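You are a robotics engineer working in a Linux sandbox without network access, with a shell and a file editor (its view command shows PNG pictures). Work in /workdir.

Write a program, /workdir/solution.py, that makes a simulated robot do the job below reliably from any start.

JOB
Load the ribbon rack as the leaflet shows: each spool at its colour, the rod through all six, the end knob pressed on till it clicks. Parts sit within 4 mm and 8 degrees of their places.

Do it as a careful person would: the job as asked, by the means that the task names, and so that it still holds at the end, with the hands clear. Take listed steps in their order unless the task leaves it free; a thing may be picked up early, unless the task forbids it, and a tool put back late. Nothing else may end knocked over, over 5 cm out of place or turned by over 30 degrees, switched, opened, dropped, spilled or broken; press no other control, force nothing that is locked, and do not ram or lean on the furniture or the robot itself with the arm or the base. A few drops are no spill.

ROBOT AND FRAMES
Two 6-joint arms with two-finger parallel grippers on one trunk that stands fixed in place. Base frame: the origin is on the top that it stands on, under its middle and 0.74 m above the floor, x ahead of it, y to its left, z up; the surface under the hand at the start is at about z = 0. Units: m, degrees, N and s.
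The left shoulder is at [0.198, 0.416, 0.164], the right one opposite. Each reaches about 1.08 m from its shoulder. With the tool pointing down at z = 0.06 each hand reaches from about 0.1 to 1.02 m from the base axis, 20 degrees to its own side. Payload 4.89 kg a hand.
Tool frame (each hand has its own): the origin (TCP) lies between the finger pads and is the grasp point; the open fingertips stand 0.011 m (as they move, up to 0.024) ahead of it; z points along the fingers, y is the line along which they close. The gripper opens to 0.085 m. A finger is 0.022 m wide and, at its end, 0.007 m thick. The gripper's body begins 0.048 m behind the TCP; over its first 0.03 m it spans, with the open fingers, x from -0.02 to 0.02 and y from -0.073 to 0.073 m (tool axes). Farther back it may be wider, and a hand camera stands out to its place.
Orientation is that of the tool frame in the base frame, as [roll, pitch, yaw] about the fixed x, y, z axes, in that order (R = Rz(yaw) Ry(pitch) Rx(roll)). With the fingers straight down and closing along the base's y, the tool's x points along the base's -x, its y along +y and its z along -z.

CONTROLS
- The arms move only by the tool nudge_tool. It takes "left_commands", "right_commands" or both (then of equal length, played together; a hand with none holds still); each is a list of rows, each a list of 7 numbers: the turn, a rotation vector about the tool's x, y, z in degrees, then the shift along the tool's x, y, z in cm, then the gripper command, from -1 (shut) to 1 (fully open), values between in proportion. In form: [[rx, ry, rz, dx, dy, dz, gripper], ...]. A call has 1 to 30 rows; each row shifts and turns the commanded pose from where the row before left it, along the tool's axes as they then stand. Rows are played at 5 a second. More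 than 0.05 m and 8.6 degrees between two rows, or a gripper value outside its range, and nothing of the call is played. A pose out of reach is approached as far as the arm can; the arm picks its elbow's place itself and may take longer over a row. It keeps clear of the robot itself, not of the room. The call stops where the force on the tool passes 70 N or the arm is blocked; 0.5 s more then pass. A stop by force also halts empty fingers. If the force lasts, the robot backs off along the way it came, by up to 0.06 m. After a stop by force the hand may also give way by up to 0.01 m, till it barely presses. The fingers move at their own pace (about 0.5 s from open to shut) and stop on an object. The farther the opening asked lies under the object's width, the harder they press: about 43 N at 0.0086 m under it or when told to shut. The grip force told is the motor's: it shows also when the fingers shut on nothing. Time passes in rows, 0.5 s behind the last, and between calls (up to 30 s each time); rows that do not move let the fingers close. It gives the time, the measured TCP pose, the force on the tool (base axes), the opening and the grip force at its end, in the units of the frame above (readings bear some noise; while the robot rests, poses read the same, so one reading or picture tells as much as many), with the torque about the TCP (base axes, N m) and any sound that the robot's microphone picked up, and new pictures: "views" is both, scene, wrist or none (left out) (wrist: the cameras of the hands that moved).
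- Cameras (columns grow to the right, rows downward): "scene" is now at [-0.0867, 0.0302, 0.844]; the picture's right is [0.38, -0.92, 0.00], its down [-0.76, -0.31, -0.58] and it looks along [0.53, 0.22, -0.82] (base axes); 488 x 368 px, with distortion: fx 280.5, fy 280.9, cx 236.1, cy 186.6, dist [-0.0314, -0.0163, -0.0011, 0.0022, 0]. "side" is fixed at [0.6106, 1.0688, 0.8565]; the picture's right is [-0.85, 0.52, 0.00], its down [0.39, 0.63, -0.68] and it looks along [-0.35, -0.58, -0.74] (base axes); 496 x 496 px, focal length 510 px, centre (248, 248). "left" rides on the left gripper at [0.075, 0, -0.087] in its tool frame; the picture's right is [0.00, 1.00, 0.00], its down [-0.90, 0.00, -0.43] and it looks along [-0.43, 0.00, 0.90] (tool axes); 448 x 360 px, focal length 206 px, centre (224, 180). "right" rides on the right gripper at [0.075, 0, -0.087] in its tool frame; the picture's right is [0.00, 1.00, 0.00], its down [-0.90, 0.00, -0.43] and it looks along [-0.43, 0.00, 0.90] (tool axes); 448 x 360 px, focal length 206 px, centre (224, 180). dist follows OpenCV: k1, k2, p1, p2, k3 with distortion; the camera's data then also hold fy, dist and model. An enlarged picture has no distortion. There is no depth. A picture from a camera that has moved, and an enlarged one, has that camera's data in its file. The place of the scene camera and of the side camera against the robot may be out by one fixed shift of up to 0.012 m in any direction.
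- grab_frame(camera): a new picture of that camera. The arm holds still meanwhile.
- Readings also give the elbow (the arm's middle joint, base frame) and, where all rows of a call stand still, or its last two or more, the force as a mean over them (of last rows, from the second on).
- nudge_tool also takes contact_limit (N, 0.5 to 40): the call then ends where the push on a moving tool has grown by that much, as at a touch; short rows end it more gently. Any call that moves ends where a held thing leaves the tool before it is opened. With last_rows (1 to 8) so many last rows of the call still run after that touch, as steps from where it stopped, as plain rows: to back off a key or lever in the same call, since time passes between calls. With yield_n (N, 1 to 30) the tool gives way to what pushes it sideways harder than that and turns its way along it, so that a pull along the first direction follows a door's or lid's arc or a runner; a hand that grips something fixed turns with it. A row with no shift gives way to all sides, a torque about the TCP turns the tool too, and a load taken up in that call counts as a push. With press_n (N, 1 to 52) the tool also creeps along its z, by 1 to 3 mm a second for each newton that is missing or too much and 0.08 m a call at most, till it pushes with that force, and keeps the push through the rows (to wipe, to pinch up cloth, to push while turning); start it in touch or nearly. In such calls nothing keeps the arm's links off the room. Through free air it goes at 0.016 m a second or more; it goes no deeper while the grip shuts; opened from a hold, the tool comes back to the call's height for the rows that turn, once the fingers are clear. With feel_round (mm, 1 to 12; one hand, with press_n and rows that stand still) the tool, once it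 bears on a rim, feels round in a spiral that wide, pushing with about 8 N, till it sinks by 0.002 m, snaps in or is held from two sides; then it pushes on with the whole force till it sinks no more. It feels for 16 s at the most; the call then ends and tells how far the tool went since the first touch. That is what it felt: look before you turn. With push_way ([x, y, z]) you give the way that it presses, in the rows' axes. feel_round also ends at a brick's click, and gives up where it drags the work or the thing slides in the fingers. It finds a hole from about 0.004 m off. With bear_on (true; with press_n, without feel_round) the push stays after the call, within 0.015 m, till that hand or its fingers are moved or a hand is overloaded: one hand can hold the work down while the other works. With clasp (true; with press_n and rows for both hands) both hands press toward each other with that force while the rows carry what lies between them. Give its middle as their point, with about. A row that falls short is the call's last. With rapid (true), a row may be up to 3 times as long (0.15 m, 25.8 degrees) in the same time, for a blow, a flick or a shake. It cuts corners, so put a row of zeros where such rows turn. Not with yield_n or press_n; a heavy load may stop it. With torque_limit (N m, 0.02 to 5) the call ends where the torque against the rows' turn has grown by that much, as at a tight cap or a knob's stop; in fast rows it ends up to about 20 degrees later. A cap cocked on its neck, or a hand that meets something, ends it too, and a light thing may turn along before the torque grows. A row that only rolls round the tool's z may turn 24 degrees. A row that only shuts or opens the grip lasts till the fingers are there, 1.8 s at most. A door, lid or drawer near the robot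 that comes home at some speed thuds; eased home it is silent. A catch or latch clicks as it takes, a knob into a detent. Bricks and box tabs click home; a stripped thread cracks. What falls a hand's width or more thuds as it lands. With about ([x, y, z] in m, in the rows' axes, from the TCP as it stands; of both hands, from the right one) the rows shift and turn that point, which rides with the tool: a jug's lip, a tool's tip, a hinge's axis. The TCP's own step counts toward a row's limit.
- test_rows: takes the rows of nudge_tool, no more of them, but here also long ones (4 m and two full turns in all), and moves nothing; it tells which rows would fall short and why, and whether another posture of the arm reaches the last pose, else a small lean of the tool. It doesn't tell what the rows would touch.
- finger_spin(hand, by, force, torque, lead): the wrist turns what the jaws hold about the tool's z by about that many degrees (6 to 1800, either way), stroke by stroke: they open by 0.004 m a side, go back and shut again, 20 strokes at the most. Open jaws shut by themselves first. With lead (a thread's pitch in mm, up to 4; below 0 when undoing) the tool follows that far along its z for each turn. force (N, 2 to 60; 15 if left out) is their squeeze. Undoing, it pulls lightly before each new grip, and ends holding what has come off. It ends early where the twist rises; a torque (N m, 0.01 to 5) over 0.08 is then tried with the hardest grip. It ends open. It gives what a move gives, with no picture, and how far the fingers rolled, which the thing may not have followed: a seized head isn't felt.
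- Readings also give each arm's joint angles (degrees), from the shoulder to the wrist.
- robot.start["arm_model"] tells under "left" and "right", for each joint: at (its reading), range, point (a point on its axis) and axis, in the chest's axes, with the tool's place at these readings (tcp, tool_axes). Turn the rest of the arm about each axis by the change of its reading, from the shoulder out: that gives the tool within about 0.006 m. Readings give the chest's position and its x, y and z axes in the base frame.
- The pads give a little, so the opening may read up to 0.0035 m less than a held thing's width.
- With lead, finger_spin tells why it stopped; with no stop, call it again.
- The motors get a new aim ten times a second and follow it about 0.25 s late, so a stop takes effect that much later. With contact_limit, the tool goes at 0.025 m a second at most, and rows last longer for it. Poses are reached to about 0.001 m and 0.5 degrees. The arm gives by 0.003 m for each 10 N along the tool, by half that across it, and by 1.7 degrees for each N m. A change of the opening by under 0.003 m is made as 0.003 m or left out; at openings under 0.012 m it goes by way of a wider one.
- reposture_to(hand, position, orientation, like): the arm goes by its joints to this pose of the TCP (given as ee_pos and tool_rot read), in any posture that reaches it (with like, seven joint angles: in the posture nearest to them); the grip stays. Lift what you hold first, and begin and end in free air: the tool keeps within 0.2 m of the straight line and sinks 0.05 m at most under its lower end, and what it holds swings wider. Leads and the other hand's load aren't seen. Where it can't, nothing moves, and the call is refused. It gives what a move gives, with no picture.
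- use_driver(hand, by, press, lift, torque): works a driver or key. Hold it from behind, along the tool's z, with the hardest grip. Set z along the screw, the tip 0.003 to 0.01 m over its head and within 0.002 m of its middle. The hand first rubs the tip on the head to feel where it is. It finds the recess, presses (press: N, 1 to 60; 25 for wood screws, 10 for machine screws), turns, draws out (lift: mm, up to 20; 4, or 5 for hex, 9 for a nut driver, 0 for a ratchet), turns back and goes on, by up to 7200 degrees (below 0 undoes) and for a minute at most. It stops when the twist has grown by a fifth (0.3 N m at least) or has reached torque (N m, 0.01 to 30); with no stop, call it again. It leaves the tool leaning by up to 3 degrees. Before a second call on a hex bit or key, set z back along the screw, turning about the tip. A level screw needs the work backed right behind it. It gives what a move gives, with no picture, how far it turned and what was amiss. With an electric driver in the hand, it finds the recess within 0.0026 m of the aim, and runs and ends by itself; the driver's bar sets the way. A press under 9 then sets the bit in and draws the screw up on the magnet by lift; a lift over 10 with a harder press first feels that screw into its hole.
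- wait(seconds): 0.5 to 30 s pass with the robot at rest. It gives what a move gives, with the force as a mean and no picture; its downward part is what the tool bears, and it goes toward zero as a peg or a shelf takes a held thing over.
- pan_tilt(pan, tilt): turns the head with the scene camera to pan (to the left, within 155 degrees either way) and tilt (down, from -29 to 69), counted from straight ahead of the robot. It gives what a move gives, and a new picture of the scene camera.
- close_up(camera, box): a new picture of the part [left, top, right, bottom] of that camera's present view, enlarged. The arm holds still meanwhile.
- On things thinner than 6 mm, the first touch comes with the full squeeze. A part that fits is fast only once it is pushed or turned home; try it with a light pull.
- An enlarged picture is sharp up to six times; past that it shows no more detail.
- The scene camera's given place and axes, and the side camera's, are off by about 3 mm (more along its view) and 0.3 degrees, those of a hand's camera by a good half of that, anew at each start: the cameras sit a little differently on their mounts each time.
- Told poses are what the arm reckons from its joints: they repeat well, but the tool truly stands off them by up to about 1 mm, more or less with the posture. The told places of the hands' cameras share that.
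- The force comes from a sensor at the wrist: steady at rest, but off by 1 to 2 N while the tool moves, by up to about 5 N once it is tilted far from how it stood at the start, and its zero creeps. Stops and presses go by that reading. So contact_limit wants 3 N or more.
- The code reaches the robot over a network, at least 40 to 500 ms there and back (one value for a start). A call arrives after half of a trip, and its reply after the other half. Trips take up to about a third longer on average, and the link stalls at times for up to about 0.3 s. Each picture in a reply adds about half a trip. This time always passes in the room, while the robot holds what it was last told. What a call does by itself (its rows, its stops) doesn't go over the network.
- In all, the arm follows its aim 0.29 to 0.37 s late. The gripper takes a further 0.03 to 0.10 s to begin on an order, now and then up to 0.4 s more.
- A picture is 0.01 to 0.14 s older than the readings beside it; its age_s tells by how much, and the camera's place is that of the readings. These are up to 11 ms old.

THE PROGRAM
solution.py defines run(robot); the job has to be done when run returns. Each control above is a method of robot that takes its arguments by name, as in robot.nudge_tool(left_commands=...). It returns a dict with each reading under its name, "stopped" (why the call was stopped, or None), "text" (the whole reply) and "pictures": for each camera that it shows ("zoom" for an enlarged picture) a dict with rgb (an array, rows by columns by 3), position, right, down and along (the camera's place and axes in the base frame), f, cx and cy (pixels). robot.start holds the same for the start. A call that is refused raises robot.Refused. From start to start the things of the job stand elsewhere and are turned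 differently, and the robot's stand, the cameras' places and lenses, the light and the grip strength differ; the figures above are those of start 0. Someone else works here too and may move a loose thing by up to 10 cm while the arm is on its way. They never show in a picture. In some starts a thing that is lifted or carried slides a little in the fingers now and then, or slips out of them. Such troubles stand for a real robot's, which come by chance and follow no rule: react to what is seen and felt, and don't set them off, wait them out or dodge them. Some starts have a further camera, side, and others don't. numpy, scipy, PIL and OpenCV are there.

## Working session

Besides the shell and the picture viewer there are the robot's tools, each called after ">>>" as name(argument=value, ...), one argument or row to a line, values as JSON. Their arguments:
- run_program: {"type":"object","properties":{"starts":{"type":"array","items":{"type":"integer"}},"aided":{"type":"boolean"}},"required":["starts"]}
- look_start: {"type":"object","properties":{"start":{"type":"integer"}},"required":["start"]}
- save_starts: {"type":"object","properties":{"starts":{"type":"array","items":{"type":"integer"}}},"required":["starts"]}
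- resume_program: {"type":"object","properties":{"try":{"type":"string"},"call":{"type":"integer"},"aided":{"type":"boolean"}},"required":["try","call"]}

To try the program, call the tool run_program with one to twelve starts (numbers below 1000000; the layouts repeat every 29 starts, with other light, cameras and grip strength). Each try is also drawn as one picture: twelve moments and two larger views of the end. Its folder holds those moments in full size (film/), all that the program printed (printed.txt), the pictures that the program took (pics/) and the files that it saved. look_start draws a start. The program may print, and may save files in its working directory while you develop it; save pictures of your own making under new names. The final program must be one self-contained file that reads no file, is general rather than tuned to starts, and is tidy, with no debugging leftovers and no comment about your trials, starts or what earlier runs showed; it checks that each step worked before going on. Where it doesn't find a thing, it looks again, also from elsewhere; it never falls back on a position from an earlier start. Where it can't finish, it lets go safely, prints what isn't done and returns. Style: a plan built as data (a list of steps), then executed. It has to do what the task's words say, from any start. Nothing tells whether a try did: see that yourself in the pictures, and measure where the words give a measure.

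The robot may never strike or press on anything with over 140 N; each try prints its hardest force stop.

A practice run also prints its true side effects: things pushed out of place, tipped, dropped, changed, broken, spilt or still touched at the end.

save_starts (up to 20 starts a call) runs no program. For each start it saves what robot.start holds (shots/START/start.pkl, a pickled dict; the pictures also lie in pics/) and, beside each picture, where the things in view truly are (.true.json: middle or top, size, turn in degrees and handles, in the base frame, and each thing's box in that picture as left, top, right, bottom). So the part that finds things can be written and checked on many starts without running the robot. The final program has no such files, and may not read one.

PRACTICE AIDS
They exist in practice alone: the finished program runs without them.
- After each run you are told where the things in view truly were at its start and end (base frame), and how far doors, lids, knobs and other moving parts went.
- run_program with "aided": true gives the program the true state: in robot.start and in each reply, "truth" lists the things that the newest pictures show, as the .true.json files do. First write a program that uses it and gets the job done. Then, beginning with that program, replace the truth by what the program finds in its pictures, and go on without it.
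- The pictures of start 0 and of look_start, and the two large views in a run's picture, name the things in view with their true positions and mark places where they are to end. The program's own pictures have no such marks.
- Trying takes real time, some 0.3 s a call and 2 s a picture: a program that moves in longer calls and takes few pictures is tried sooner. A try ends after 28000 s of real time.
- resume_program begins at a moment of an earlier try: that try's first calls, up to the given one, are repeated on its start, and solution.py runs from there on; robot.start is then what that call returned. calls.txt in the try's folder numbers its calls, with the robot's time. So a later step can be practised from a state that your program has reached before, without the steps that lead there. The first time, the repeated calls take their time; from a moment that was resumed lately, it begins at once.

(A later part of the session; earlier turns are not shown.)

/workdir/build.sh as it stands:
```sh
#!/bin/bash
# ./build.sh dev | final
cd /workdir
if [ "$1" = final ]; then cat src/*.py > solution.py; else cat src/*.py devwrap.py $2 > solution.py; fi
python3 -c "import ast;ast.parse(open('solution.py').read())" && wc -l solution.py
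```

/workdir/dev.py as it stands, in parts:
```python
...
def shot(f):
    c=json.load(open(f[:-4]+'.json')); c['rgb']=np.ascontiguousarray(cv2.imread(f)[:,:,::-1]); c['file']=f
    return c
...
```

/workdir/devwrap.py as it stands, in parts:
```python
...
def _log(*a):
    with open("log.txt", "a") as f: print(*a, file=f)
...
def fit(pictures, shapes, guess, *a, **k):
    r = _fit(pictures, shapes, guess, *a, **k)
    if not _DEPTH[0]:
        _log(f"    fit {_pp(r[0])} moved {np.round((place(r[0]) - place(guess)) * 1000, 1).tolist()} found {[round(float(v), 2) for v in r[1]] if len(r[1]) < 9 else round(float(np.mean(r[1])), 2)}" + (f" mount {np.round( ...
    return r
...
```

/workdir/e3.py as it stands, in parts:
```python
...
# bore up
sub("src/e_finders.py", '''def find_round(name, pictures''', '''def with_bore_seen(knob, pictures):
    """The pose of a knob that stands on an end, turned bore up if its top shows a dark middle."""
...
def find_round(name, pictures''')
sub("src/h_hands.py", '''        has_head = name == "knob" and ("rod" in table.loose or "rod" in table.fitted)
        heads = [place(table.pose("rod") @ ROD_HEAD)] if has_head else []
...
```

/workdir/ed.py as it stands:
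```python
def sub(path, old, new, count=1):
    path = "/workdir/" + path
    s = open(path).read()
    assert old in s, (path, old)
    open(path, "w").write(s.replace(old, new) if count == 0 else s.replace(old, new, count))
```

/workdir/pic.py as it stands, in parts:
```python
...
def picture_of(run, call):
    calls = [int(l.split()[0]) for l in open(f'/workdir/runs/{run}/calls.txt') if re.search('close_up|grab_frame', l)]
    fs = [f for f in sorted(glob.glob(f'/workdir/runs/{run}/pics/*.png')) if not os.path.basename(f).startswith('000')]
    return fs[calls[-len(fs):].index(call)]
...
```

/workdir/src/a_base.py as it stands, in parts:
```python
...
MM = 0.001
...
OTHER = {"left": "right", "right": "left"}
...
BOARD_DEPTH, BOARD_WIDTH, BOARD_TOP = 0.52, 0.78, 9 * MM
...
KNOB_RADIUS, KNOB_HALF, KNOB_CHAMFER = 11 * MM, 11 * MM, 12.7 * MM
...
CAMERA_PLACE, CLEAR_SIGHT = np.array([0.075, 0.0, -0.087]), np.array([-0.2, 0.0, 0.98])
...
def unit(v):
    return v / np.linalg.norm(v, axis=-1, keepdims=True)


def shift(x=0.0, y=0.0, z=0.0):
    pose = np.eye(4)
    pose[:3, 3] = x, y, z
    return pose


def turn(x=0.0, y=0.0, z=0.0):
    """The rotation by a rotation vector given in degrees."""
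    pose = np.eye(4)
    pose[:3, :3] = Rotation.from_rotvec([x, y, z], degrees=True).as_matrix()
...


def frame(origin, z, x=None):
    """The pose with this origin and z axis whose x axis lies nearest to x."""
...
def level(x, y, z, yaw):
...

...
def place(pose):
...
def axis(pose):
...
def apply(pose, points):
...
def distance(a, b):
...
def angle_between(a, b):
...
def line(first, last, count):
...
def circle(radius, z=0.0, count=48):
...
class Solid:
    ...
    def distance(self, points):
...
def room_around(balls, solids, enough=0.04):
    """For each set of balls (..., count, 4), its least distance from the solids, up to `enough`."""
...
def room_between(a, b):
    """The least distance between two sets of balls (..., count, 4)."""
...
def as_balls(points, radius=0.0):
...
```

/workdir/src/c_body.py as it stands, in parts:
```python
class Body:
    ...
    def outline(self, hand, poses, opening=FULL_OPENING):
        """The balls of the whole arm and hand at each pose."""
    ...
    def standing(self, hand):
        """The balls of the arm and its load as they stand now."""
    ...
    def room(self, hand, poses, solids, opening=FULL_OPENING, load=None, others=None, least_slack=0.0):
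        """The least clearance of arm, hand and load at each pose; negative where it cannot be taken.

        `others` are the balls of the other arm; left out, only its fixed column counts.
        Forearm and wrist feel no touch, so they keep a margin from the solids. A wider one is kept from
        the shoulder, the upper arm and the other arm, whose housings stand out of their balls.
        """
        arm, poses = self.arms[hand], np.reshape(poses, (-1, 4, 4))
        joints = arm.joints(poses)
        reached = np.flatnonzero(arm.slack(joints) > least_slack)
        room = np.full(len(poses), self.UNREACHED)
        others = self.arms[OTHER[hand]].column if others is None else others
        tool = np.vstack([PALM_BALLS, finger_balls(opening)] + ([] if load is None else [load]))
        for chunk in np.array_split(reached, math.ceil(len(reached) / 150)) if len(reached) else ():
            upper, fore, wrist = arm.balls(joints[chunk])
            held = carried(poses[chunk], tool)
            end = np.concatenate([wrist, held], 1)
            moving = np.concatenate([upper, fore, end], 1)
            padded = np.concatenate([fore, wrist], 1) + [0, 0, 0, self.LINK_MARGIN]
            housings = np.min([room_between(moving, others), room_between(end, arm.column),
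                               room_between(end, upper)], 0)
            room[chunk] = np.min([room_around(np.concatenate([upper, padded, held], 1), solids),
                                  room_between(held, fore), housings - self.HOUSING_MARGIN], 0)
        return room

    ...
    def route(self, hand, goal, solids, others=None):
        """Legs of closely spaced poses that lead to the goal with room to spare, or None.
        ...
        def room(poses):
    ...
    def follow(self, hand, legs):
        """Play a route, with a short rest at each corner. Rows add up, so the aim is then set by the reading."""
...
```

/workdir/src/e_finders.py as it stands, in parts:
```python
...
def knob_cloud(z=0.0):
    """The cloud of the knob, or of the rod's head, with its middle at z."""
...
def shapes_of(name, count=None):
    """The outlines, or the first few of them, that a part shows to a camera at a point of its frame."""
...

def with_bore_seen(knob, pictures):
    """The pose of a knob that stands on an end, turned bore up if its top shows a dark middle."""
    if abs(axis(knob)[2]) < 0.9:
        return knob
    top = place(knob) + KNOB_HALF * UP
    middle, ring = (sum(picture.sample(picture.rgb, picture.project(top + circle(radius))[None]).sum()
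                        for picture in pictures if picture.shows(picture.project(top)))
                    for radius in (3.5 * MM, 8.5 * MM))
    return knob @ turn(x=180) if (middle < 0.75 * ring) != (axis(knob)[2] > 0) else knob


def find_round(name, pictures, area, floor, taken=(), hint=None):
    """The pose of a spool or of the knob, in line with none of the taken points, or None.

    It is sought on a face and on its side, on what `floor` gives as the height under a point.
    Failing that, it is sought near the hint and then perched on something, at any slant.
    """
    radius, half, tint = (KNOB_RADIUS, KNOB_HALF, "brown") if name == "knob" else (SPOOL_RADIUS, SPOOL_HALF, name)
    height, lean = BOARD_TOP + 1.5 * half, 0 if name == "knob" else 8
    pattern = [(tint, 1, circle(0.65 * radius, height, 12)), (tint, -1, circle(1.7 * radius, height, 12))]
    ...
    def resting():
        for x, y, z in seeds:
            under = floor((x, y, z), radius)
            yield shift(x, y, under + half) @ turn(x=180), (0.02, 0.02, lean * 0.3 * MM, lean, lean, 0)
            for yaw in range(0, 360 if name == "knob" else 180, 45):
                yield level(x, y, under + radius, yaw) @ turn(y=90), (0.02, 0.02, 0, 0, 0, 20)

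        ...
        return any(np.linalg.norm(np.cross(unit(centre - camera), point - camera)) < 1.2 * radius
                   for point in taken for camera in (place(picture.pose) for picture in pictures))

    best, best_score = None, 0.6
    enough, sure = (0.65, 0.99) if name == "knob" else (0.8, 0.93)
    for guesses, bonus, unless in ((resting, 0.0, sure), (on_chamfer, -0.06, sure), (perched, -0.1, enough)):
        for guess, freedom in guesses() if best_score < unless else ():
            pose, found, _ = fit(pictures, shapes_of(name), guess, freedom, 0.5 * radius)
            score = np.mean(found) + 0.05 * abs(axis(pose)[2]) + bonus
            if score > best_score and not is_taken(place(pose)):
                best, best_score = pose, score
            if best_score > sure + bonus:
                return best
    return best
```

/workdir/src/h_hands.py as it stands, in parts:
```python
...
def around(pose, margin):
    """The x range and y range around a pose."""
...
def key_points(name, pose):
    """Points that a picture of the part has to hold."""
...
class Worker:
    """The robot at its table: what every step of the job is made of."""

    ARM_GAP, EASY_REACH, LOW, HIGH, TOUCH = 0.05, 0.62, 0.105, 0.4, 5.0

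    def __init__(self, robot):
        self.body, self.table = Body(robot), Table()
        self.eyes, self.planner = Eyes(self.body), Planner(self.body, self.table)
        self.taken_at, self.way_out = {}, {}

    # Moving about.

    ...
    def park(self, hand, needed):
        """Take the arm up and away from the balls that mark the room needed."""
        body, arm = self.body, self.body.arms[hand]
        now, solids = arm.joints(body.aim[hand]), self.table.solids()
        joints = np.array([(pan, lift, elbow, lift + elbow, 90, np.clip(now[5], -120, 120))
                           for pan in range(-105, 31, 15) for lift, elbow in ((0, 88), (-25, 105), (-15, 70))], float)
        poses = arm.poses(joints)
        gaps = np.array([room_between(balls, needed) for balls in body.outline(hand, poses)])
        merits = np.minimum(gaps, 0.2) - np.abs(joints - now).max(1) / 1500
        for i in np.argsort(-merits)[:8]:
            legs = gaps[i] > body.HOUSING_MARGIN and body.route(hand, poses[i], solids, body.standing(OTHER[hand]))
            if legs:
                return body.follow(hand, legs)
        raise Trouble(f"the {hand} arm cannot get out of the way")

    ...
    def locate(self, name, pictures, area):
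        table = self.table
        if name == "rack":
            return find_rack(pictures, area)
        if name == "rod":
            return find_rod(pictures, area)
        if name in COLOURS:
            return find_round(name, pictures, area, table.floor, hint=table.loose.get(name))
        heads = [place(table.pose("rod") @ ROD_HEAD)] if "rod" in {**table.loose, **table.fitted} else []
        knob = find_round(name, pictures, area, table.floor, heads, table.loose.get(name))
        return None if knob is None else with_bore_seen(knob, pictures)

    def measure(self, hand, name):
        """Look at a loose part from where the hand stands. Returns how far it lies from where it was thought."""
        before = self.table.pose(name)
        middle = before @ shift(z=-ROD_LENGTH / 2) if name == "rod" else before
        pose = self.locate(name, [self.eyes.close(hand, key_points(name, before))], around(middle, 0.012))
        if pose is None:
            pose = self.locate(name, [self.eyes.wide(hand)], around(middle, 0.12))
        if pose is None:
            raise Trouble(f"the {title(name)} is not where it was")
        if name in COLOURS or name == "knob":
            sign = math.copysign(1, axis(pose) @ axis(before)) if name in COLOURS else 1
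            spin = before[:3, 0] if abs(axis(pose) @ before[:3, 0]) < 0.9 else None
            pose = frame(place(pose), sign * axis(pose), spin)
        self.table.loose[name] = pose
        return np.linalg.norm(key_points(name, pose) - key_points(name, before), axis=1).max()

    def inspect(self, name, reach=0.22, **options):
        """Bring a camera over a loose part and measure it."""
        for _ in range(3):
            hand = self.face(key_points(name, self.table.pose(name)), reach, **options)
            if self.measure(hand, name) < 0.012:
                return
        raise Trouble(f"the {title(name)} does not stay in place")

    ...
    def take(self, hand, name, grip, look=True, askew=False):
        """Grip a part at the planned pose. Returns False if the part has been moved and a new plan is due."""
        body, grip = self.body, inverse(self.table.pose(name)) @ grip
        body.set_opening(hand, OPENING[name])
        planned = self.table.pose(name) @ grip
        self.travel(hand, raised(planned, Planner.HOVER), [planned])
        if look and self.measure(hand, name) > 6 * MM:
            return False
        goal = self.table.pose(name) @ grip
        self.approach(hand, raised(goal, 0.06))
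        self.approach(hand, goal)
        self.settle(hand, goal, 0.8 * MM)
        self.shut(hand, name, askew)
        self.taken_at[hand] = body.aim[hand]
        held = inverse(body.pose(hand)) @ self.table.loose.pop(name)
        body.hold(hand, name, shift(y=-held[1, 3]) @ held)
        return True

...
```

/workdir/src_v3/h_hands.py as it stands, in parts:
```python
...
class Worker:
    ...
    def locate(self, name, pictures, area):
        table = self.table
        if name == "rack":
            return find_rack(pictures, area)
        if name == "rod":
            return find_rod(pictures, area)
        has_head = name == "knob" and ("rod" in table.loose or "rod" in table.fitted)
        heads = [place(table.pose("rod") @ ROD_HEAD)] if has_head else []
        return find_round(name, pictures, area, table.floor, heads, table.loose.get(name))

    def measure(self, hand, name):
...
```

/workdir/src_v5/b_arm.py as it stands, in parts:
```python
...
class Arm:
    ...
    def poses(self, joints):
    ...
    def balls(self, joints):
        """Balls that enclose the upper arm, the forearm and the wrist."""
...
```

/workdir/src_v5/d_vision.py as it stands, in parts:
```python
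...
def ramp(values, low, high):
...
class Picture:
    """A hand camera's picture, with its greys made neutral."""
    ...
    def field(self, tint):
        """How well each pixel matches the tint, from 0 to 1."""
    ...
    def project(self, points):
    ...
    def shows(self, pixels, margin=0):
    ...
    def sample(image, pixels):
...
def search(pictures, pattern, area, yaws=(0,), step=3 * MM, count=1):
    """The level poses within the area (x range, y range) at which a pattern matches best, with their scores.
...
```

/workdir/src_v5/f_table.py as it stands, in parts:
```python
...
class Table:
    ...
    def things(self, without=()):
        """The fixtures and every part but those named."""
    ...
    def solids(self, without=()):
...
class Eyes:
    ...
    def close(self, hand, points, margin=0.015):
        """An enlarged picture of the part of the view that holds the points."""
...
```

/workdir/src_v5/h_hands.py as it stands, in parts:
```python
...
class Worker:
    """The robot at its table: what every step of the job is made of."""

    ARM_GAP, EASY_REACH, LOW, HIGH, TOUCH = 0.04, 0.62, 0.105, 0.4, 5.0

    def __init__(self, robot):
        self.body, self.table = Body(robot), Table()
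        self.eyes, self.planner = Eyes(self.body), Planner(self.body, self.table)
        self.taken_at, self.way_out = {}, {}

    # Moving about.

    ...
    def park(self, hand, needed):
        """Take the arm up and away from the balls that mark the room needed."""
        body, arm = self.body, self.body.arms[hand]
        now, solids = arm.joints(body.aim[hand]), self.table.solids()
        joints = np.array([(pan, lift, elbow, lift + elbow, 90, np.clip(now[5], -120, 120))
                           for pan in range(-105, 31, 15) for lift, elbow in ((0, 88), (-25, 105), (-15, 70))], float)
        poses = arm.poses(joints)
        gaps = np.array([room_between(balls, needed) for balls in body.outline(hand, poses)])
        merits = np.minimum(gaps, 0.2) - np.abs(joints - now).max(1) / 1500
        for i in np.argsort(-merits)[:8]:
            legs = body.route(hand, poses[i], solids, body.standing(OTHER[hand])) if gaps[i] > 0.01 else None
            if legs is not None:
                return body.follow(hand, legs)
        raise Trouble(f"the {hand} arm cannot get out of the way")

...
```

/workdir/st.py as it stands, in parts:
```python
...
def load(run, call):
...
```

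View /workdir/v/a.png

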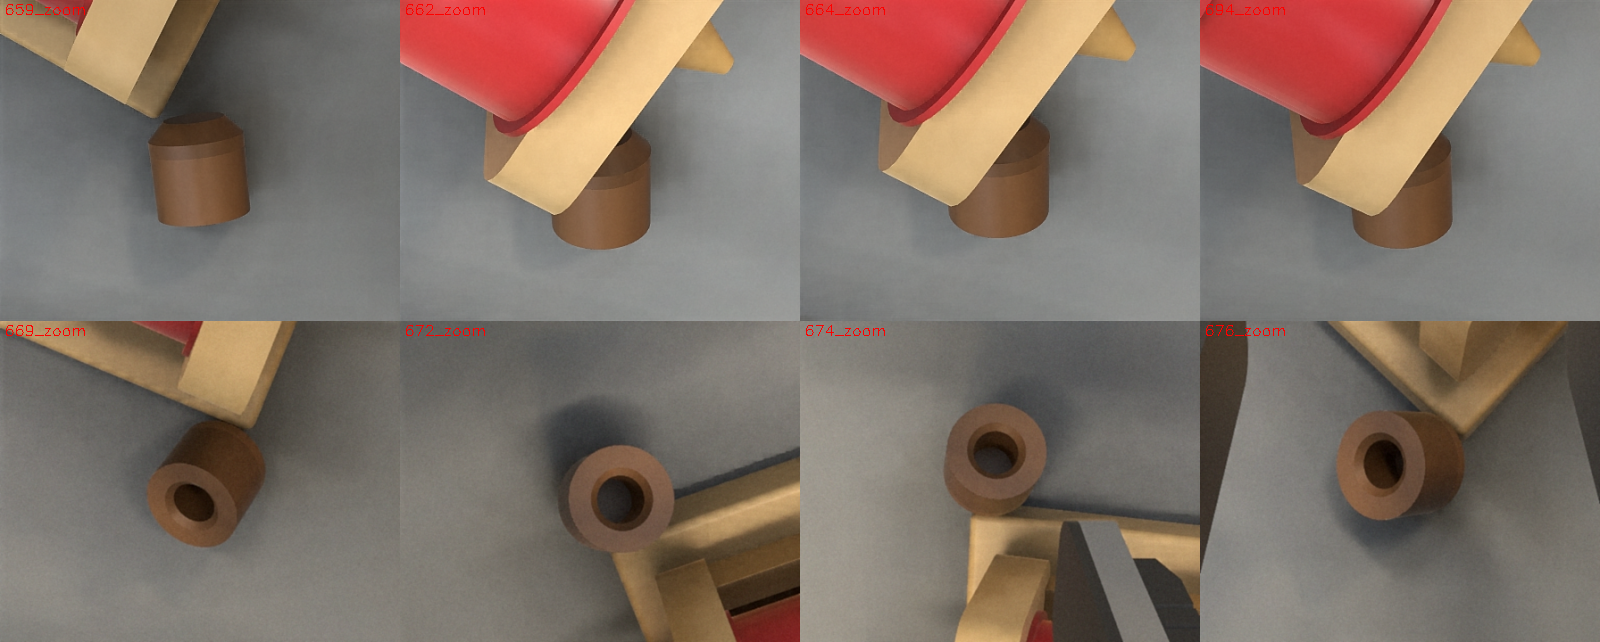

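```bash
cd /workdir && python3 - <<'E'
from ed import sub
sub('src/c_body.py', """        Forearm and wrist feel no touch, so they keep a margin from the solids. A wider one is kept from
        the shoulder, the upper arm and the other arm, whose housings stand out of their balls.
""", """        Forearm and wrist feel no touch, so they keep a margin from the solids. The housings of the
        shoulder and the upper arm stand out of their balls, so room close to them counts for little.
""")
sub('src/c_body.py', """            housings = np.min([room_between(moving, others), room_between(end, arm.column),
                               room_between(end, upper)], 0)
            room[chunk] = np.min([room_around(np.concatenate([upper, padded, held], 1), solids),
                                  room_between(held, fore), housings - self.HOUSING_MARGIN], 0)
""", """            housings = np.minimum(room_between(end, arm.column), room_between(end, upper))
            room[chunk] = np.min([room_around(np.concatenate([upper, padded, held], 1), solids),
                                  room_between(moving, others), room_between(held, fore),
                                  np.maximum(housings - self.HOUSING_MARGIN, housings / 4)], 0)
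""")
sub('src/h_hands.py', "ARM_GAP, EASY_REACH, LOW, HIGH, TOUCH = 0.05,", "ARM_GAP, EASY_REACH, LOW, HIGH, TOUCH = 0.04,")
sub('src/h_hands.py', """            legs = gaps[i] > body.HOUSING_MARGIN and body.route(hand, poses[i], solids, body.standing(OTHER[hand]))
            if legs:
                return body.follow(hand, legs)
""", """            legs = body.route(hand, poses[i], solids, body.standing(OTHER[hand])) if gaps[i] > 0.01 else None
            if legs is not None:
                return body.follow(hand, legs)
""")
E
cat > /tmp/ep.py <<'E'
"""episodes: pictures of the knob between two handlings, with a pose fitted on all of them"""
from st import *
from pic import picture_of
import re
def pictures(run, calls):
    st=pickle.load(open(sorted(glob.glob(f'/workdir/runs/{run}/state_*.pkl'))[-1],'rb'))
    out=[]
    for c,hand in calls:
        s=shot(picture_of(run,c)); out.append(Picture({**s,'position':s['position']-np.median(st['offsets'][hand],0)},st['mount'][hand],st['cast'][hand]))
    return out
def episodes(run):
    L=open(f'/workdir/runs/{run}/log.txt').read().splitlines(); eps=[]; cur=[]; on=False
    for a,b in zip(L,L[1:]):
        on|='press the knob' in a
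        if not on: continue
        m=re.match(r"\s+#(\d+) t=None close_up \{'camera': '(\w+)', 'box': \[(\d+), \d+, (\d+)",a); k=re.match(r"\s+locate knob: \[([^\]]*)\]",b)
        if m and k and int(m.group(4))-int(m.group(3))<130: cur.append((int(m.group(1)),m.group(2),np.array(eval(k.group(1)))/1000))
        if cur and re.search(r" w 2[0-4]\.\d",a): eps.append(cur); cur=[]
    return eps
if __name__=='__main__':
    import sys
    data=[]
    for run in sorted(r.split('/')[-2] for r in glob.glob('/workdir/runs/04[5-9]*/log.txt')):
        for ep in episodes(run):
            ep=ep[:7]; ps=pictures(run,[e[:2] for e in ep]); c=np.median([e[2] for e in ep],0); best=[]
            for pitch,h in ((180,.011),(0,.011),(90,.011),(45,.0127)):
                for yaw in range(0,360,30) if 0<pitch<180 else (0,):
                    pose,found,_=fit(ps,shapes_of('knob'),level(*c[:2],BOARD_TOP+h,yaw)@turn(y=pitch),(0.02,0.02,0,0,0,20),5*MM)
                    best.append((np.mean(found),pitch,pose))
            best.sort(key=lambda b:-b[0]); top=best[0]; second=next(b for b in best if angle_between(axis(b[2]),axis(top[2]))>25)
            print(run,[e[0] for e in ep],f'{top[0]:.2f} pitch {top[1]}',axis(top[2]).round(2),f'2nd {second[0]:.2f} pitch {second[1]}',flush=True)
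            data.append((run,ep,top[2],top[0],second[0]))
    pickle.dump(data,open('/tmp/episodes.pkl','wb'))
E
PYTHONPATH=.:$PYTHONPATH python3 /tmp/ep.py > /tmp/ep.txt; wc -l /tmp/ep.txt; awk '{print}' /tmp/ep.txt | grep -v "1.00 pitch 90\|0.99 pitch 90" | cut -c1-140
```

```text
63 /tmp/ep.txt
045_start429 [277, 280] 0.80 pitch 180 [ 0.  0. -1.] 2nd 0.64 pitch 0
045_start429 [314, 316, 319] 0.97 pitch 45 [-0.68  0.2   0.71] 2nd 0.85 pitch 45
045_start429 [362, 365] 0.97 pitch 90 [ 1.   -0.06  0.  ] 2nd 0.78 pitch 90
045_start429 [498, 500, 503] 0.98 pitch 90 [-0.37  0.93  0.  ] 2nd 0.71 pitch 90
046_start1 [288, 291] 0.75 pitch 0 [0. 0. 1.] 2nd 0.73 pitch 180
046_start1 [323, 327] 0.77 pitch 0 [0. 0. 1.] 2nd 0.61 pitch 180
046_start1 [374, 377, 379, 381] 0.95 pitch 90 [-0.99  0.16  0.  ] 2nd 0.88 pitch 90
046_start1 [546, 548, 551] 0.96 pitch 90 [-0.12 -0.99  0.  ] 2nd 0.78 pitch 90
046_start21 [288, 291] 0.83 pitch 180 [ 0. -0. -1.] 2nd 0.76 pitch 0
046_start21 [326, 328, 331] 0.82 pitch 180 [ 0.  0. -1.] 2nd 0.74 pitch 0
046_start21 [362, 364] 0.75 pitch 180 [ 0.  0. -1.] 2nd 0.74 pitch 0
046_start21 [378] 0.88 pitch 0 [0. 0. 1.] 2nd 0.87 pitch 180
046_start21 [409, 411, 414] 0.94 pitch 90 [0.24 0.97 0.  ] 2nd 0.68 pitch 0
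046_start21 [445, 448] 0.90 pitch 180 [ 0.  0. -1.] 2nd 0.78 pitch 0
046_start21 [480, 482, 485] 1.00 pitch 45 [-0.36 -0.61  0.71] 2nd 0.80 pitch 45
046_start24 [292, 295] 0.86 pitch 180 [ 0. -0. -1.] 2nd 0.77 pitch 0
046_start24 [327, 329] 0.94 pitch 180 [ 0.  0. -1.] 2nd 0.94 pitch 0
046_start24 [343] 0.75 pitch 180 [ 0.  0. -1.] 2nd 0.75 pitch 0
046_start24 [543, 545, 547] 0.98 pitch 90 [-0.83 -0.56  0.  ] 2nd 0.76 pitch 90
046_start5333 [326, 329] 0.88 pitch 180 [ 0. -0. -1.] 2nd 0.80 pitch 0
046_start5333 [361, 363, 366] 0.98 pitch 90 [-0.33 -0.94  0.  ] 2nd 0.68 pitch 0
046_start5333 [397, 400] 0.94 pitch 90 [ 0.97 -0.22  0.  ] 2nd 0.80 pitch 90
046_start5333 [492, 495] 0.98 pitch 90 [-0.09 -1.    0.  ] 2nd 0.79 pitch 90
046_start5333 [563, 565, 567, 570, 572, 574, 576] 0.83 pitch 45 [ 0.65 -0.28  0.71] 2nd 0.66 pitch 0
046_start7529 [320, 323] 0.90 pitch 180 [ 0. -0. -1.] 2nd 0.81 pitch 0
046_start7529 [408, 410, 413] 1.00 pitch 45 [-0.38  0.59  0.71] 2nd 0.81 pitch 45
046_start7529 [550, 552, 554] 0.84 pitch 0 [0. 0. 1.] 2nd 0.84 pitch 180
046_start7529 [568] 0.86 pitch 0 [0. 0. 1.] 2nd 0.85 pitch 180
046_start7529 [599, 601, 604, 631, 633, 661, 663] 0.94 pitch 90 [0.89 0.45 0.  ] 2nd 0.77 pitch 45
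```

```bash
cd /workdir && cat > /tmp/ov.py <<'E'
from ep import *
data=pickle.load(open('/tmp/episodes.pkl','rb'))
tiles=[]
for run,ep,pose,a,b in data:
    if (run,ep[0][0]) in (('046_start1',288),('046_start1',323),('046_start21',362),('046_start5333',563)):
        for p in pictures(run,[e[:2] for e in ep[:2]]):
            k,found,_=fit([p],shapes_of('knob'),pose,(0.02,0.02,0,0,0,20),3*MM)
            img=np.clip(p.rgb*130,0,255).astype(np.uint8); f=(np.dstack([p.field('brown')]*3)*255).astype(np.uint8)
            _,px,_=p.outline(apply(k,knob_cloud()),6)
            c=p.project(place(k)).astype(int)
            for im in (img,f):
                for q in px: cv2.circle(im,tuple(np.round(q).astype(int)),1,(0,255,0),-1)
            crop=lambda im: cv2.resize(cv2.getRectSubPix(im,(200,200),(float(c[0]),float(c[1]))),(200,200))
            t=np.vstack([crop(img),crop(f)]); cv2.putText(t,f'{found[0]:.2f}',(3,15),0,0.5,(255,0,0),1); tiles.append(t)
cv2.imwrite('v/a.png',np.hstack(tiles)[...,::-1])
E
PYTHONPATH=.:/tmp:$PYTHONPATH python3 /tmp/ov.py
```

```text
(no output)
```

View /workdir/v/a.png

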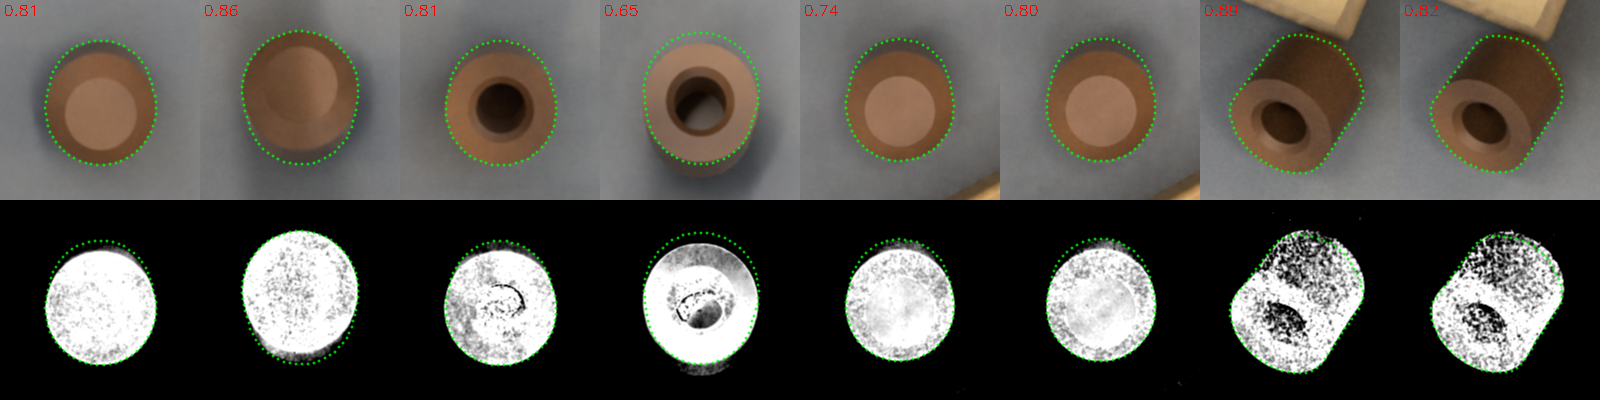

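```bash
cd /workdir && cat > /tmp/br.py <<'E'
from ep import *
data=pickle.load(open('/tmp/episodes.pkl','rb'))
rows=[]
for run,ep,pose,a,b in data:
    ps=pictures(run,[e[:2] for e in ep]); pose=with_bore_seen(pose,ps)
    for p in ps:
        k,found,_=fit([p],shapes_of('knob'),pose,(0.02,0.02,0,0,0,3),3*MM)
        facing=unit(place(p.pose)-place(k))@axis(k); end=k@shift(z=math.copysign(KNOB_HALF,facing))
        v=[p.sample(p.rgb,p.project(apply(end,circle(r*MM)))[None]).sum() for r in (2.5,3.5,8.5)]
        rows.append((facing,v[0]/v[2],v[1]/v[2]))
rows=np.array(rows)
for lo,hi in ((-1,-0.8),(-0.8,-0.5),(-0.5,-0.35),(-0.35,-0.2),(0.2,0.35),(0.35,0.5),(0.5,0.8),(0.8,1)):
    r=rows[(rows[:,0]>=lo)&(rows[:,0]<hi)]
    if len(r): print(lo,hi,len(r),np.percentile(r[:,1],[0,10,50,90,100]).round(2),np.percentile(r[:,2],[0,10,50,90,100]).round(2))
E
PYTHONPATH=.:/tmp:$PYTHONPATH python3 /tmp/br.py
```

```text
-1 -0.8 24 [1.15 1.24 1.39 1.53 1.58] [1.17 1.24 1.39 1.53 1.59]
-0.8 -0.5 33 [0.59 0.68 0.76 0.84 1.29] [0.59 0.68 0.76 0.84 1.29]
-0.35 -0.2 3 [0.75 0.76 0.77 0.88 0.91] [0.74 0.75 0.76 0.88 0.91]
0.2 0.35 2 [0.87 0.87 0.87 0.87 0.87] [0.84 0.84 0.84 0.84 0.84]
0.5 0.8 17 [0.43 0.44 0.71 0.91 0.96] [0.59 0.61 0.77 0.91 0.97]
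0.8 1 12 [0.21 0.21 0.25 0.32 0.34] [0.25 0.26 0.31 0.46 0.53]
```

```bash
cd /workdir && cp -r src /tmp/src_before_bore && python3 - <<'E'
from ed import sub
s=open('src/e_finders.py').read()
a=s.index("def with_bore_seen"); b=s.index("def find_round")
s=s[:a]+'''def bore_doubt(knob, picture):
    """From 0 to 1, how far the end that the camera sees belies the knob's pose: only the bore has a dark middle."""
    facing = unit(place(picture.pose) - place(knob)) @ axis(knob)
    end = knob @ shift(z=math.copysign(KNOB_HALF, facing))
    if abs(facing) < 0.5 or not picture.shows(picture.project(place(end))):
        return 0.0
    middle, ring = (picture.sample(picture.rgb, picture.project(apply(end, circle(radius)))[None]).sum() + 1e-6
                    for radius in (3 * MM, 8.5 * MM))
    return ramp(middle / ring, 0.9, 1.1) if facing > 0 else ramp(middle / ring, 0.75, 0.5)


'''+s[b:]
open('src/e_finders.py','w').write(s)
sub('src/e_finders.py', '''            yield shift(x, y, under + half) @ turn(x=180), (0.02, 0.02, lean * 0.3 * MM, lean, lean, 0)
''', '''            for end in (180, 0) if name == "knob" else (180,):
                yield shift(x, y, under + half) @ turn(x=end), (0.02, 0.02, lean * 0.3 * MM, lean, lean, 0)
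''')
sub('src/e_finders.py', '''            score = np.mean(found) + 0.05 * abs(axis(pose)[2]) + bonus
''', '''            doubt = np.mean([bore_doubt(pose, picture) for picture in pictures]) if name == "knob" else 0
            score = np.mean(found) + 0.05 * abs(axis(pose)[2]) - 0.25 * doubt + bonus
''')
sub('src/h_hands.py', '''        knob = find_round(name, pictures, area, table.floor, heads, table.loose.get(name))
        return None if knob is None else with_bore_seen(knob, pictures)
''', '''        return find_round(name, pictures, area, table.floor, heads, table.loose.get(name))
''')
E
cat > /tmp/ev.py <<'E'
from ep import *
import sys
old={}
exec(compile("".join(open(f).read() for f in sorted(glob.glob('/tmp/src_before_bore/*.py'))),'old','exec'),old)
data=pickle.load(open('/tmp/episodes.pkl','rb')); n=0; bad=collections.Counter()
for run,ep,pose,a,b in data[int(sys.argv[1])::2]:
    ps=pictures(run,[e[:2] for e in ep]); pose=old['with_bore_seen'](pose,ps)
    for e,p in zip(ep,ps):
        area=around(pose,0.012); fl=lambda point,r: BOARD_TOP; n+=1
        o=old['find_round']('knob',[p],area,fl); o=None if o is None else old['with_bore_seen'](o,[p])
        k=find_round('knob',[p],area,fl)
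        res=[('None' if q is None else 'ok' if angle_between(axis(q),axis(pose))<15 else f'{axis(q).round(2)} d{distance(q,pose)*1000:.1f}') for q in (o,k)]
        bad['old']+=res[0]!='ok'; bad['new']+=res[1]!='ok'
        if res!=['ok','ok']: print(run,e[0],'true',axis(pose).round(2),'old',res[0],'new',res[1], 'off %.1f'%(1000*distance(k,pose)) if k is not None else '')
print(n,bad)
E
(for k in 0 1; do PYTHONPATH=.:/tmp:$PYTHONPATH python3 /tmp/ev.py $k > /tmp/ev_$k.txt 2>&1 & done; wait); cat /tmp/ev_?.txt | sort | cut -c1-200
```

```text
046_start1 377 true [-0.99  0.16  0.  ] old [ 0.99 -0.16  0.  ] d2.3 new [ 0.99 -0.16  0.  ] d2.3 off 2.3
046_start1 466 true [-0.45 -0.89  0.  ] old ok new [0.45 0.89 0.  ] d3.1 off 3.1
046_start5333 563 true [ 0.65 -0.28  0.71] old ok new [-0.96  0.29  0.  ] d3.7 off 3.7
046_start5333 565 true [ 0.65 -0.28  0.71] old [-0.96  0.28  0.  ] d3.8 new [-0.96  0.28  0.  ] d3.8 off 3.8
046_start5333 567 true [ 0.65 -0.28  0.71] old [-0.97  0.24  0.  ] d3.7 new [-0.97  0.24  0.  ] d3.7 off 3.7
046_start5333 572 true [ 0.65 -0.28  0.71] old [ 0. -0. -1.] d1.8 new [0. 0. 1.] d2.2 off 2.2
046_start5333 574 true [ 0.65 -0.28  0.71] old [0. 0. 1.] d4.4 new [0. 0. 1.] d4.3 off 4.3
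046_start7529 364 true [-0.84 -0.54  0.  ] old ok new [0.85 0.53 0.  ] d2.8 off 2.8
046_start7529 604 true [0.89 0.45 0.  ] old [-0.89 -0.45  0.  ] d2.9 new None 
61 Counter({'new': 2, 'old': 0})
81 Counter({'new': 7, 'old': 6})
```

```bash
cd /workdir && cp /tmp/src_before_bore/*.py src/ && python3 - <<'E'
from ed import sub
sub('src/h_hands.py', '''        pose = self.locate(name, [self.eyes.close(hand, key_points(name, before))], around(middle, 0.012))
        if pose is None:
''', '''        picture = self.eyes.close(hand, key_points(name, before))
        pose = self.locate(name, [picture], around(middle, 0.012))
        if pose is not None and name == "knob":
            pose = self.weigh_knob(pose, picture)
        if pose is None:
''')
sub('src/h_hands.py', '''    def inspect(self, name, reach=0.22, **options):
''', '''    def weigh_knob(self, pose, picture):
        """One picture may mistake how the knob lies. Where two disagree, those since it last moved decide together."""
        before = self.table.pose("knob")
        earlier = self.knob_pictures[-3:] if distance(pose, before) < 8 * MM else []
        self.knob_pictures = [*earlier, picture]
        if not earlier or angle_between(axis(pose), axis(before)) < 20:
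            return pose
        joint = self.locate("knob", self.knob_pictures, around(pose, 0.012))
        return pose if joint is None else joint

    def is_hidden(self, hand, name):
        """Whether another thing stands between the hand's camera and the middle of a part."""
        sight = line(apply(self.body.aim[hand], CAMERA_PLACE), place(self.table.pose(name)), 30)
        return room_around(as_balls(sight[:-2], 7 * MM), self.table.things([name])) < 0

    def inspect(self, name, reach=0.22, **options):
''')
sub('src/h_hands.py', '''        if look and self.measure(hand, name) > 6 * MM:
            return False
''', '''        if look and not self.is_hidden(hand, name) and self.measure(hand, name) > 6 * MM:
            return False
        self.knob_pictures = []
''')
sub('src/h_hands.py', "self.taken_at, self.way_out = {}, {}", "self.taken_at, self.way_out, self.knob_pictures = {}, {}, []")
E
cat > /tmp/ev2.py <<'E'
from ep import *
import sys
data=pickle.load(open('/tmp/episodes.pkl','rb')); n=0; bad=0
job=load('039_start429',271); job.table.floor=lambda p,r: BOARD_TOP; job.table.fitted.pop('rod')
for run,ep,pose,a,b in data[int(sys.argv[1])::2]:
    ps=pictures(run,[e[:2] for e in ep]); pose=with_bore_seen(pose,ps); job.knob_pictures=[]; job.table.loose['knob']=shift(*place(pose)); out=[]
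    for e,p in zip(ep,ps):
        k=job.locate('knob',[p],around(pose,0.012))
        if k is None: out.append('None'); continue
        k=job.weigh_knob(k,p); job.table.loose['knob']=k
        out.append('ok' if angle_between(axis(k),axis(pose))<15 else f'{axis(k).round(2)}')
    if set(out)!={'ok'}: print(run,ep[0][0],axis(pose).round(2),out)
E
(for k in 0 1; do PYTHONPATH=.:/tmp:$PYTHONPATH python3 /tmp/ev2.py $k > /tmp/ev_$k.txt 2>&1 & done; wait); cat /tmp/ev_?.txt | sort | cut -c1-200
cat > /tmp/hid.py <<'E'
from ep import *
run='046_start7529'; job=load(run,int(sorted(s for s in glob.glob(f'runs/{run}/state_*.pkl') if int(s[-7:-4])<600)[-1][-7:-4]))
job.table.loose['knob']=frame((0.4056,0.4332,0.02),(0.896,0.445,0))
for c,p in zip((599,601,604,606,636),pictures(run,[(c,'left') for c in (599,601,604,606,636)])):
    sight=line(place(p.pose),place(job.table.pose('knob')),30); print(c,room_around(as_balls(sight[:-2],7*MM),job.table.things(['knob'])))
E
PYTHONPATH=.:/tmp:$PYTHONPATH python3 /tmp/hid.py
```

```text
046_start5333 563 [ 0.65 -0.28  0.71] ['ok', '[-0.97  0.26  0.  ]', '[-0.97  0.24  0.  ]', '[-0.97  0.25  0.  ]', 'ok', 'ok', 'ok']
599 0.008983915169942888
601 0.00849745727919565
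604 -0.005263308992170713
606 -0.005892674455070233
636 -0.0073163810426005935
```

```bash
cd /workdir && cat >> /tmp/xn.py <<'E'
_hidden = Worker.is_hidden
def _logged_hidden(self, hand, name):
    r = _hidden(self, hand, name)
    if r: _log("HIDDEN", name)
    return r
Worker.is_hidden = _logged_hidden
E
cp /tmp/xn.py x_near_full.py; ./build.sh dev /tmp/xn.py
```

```text
2221 solution.py
```

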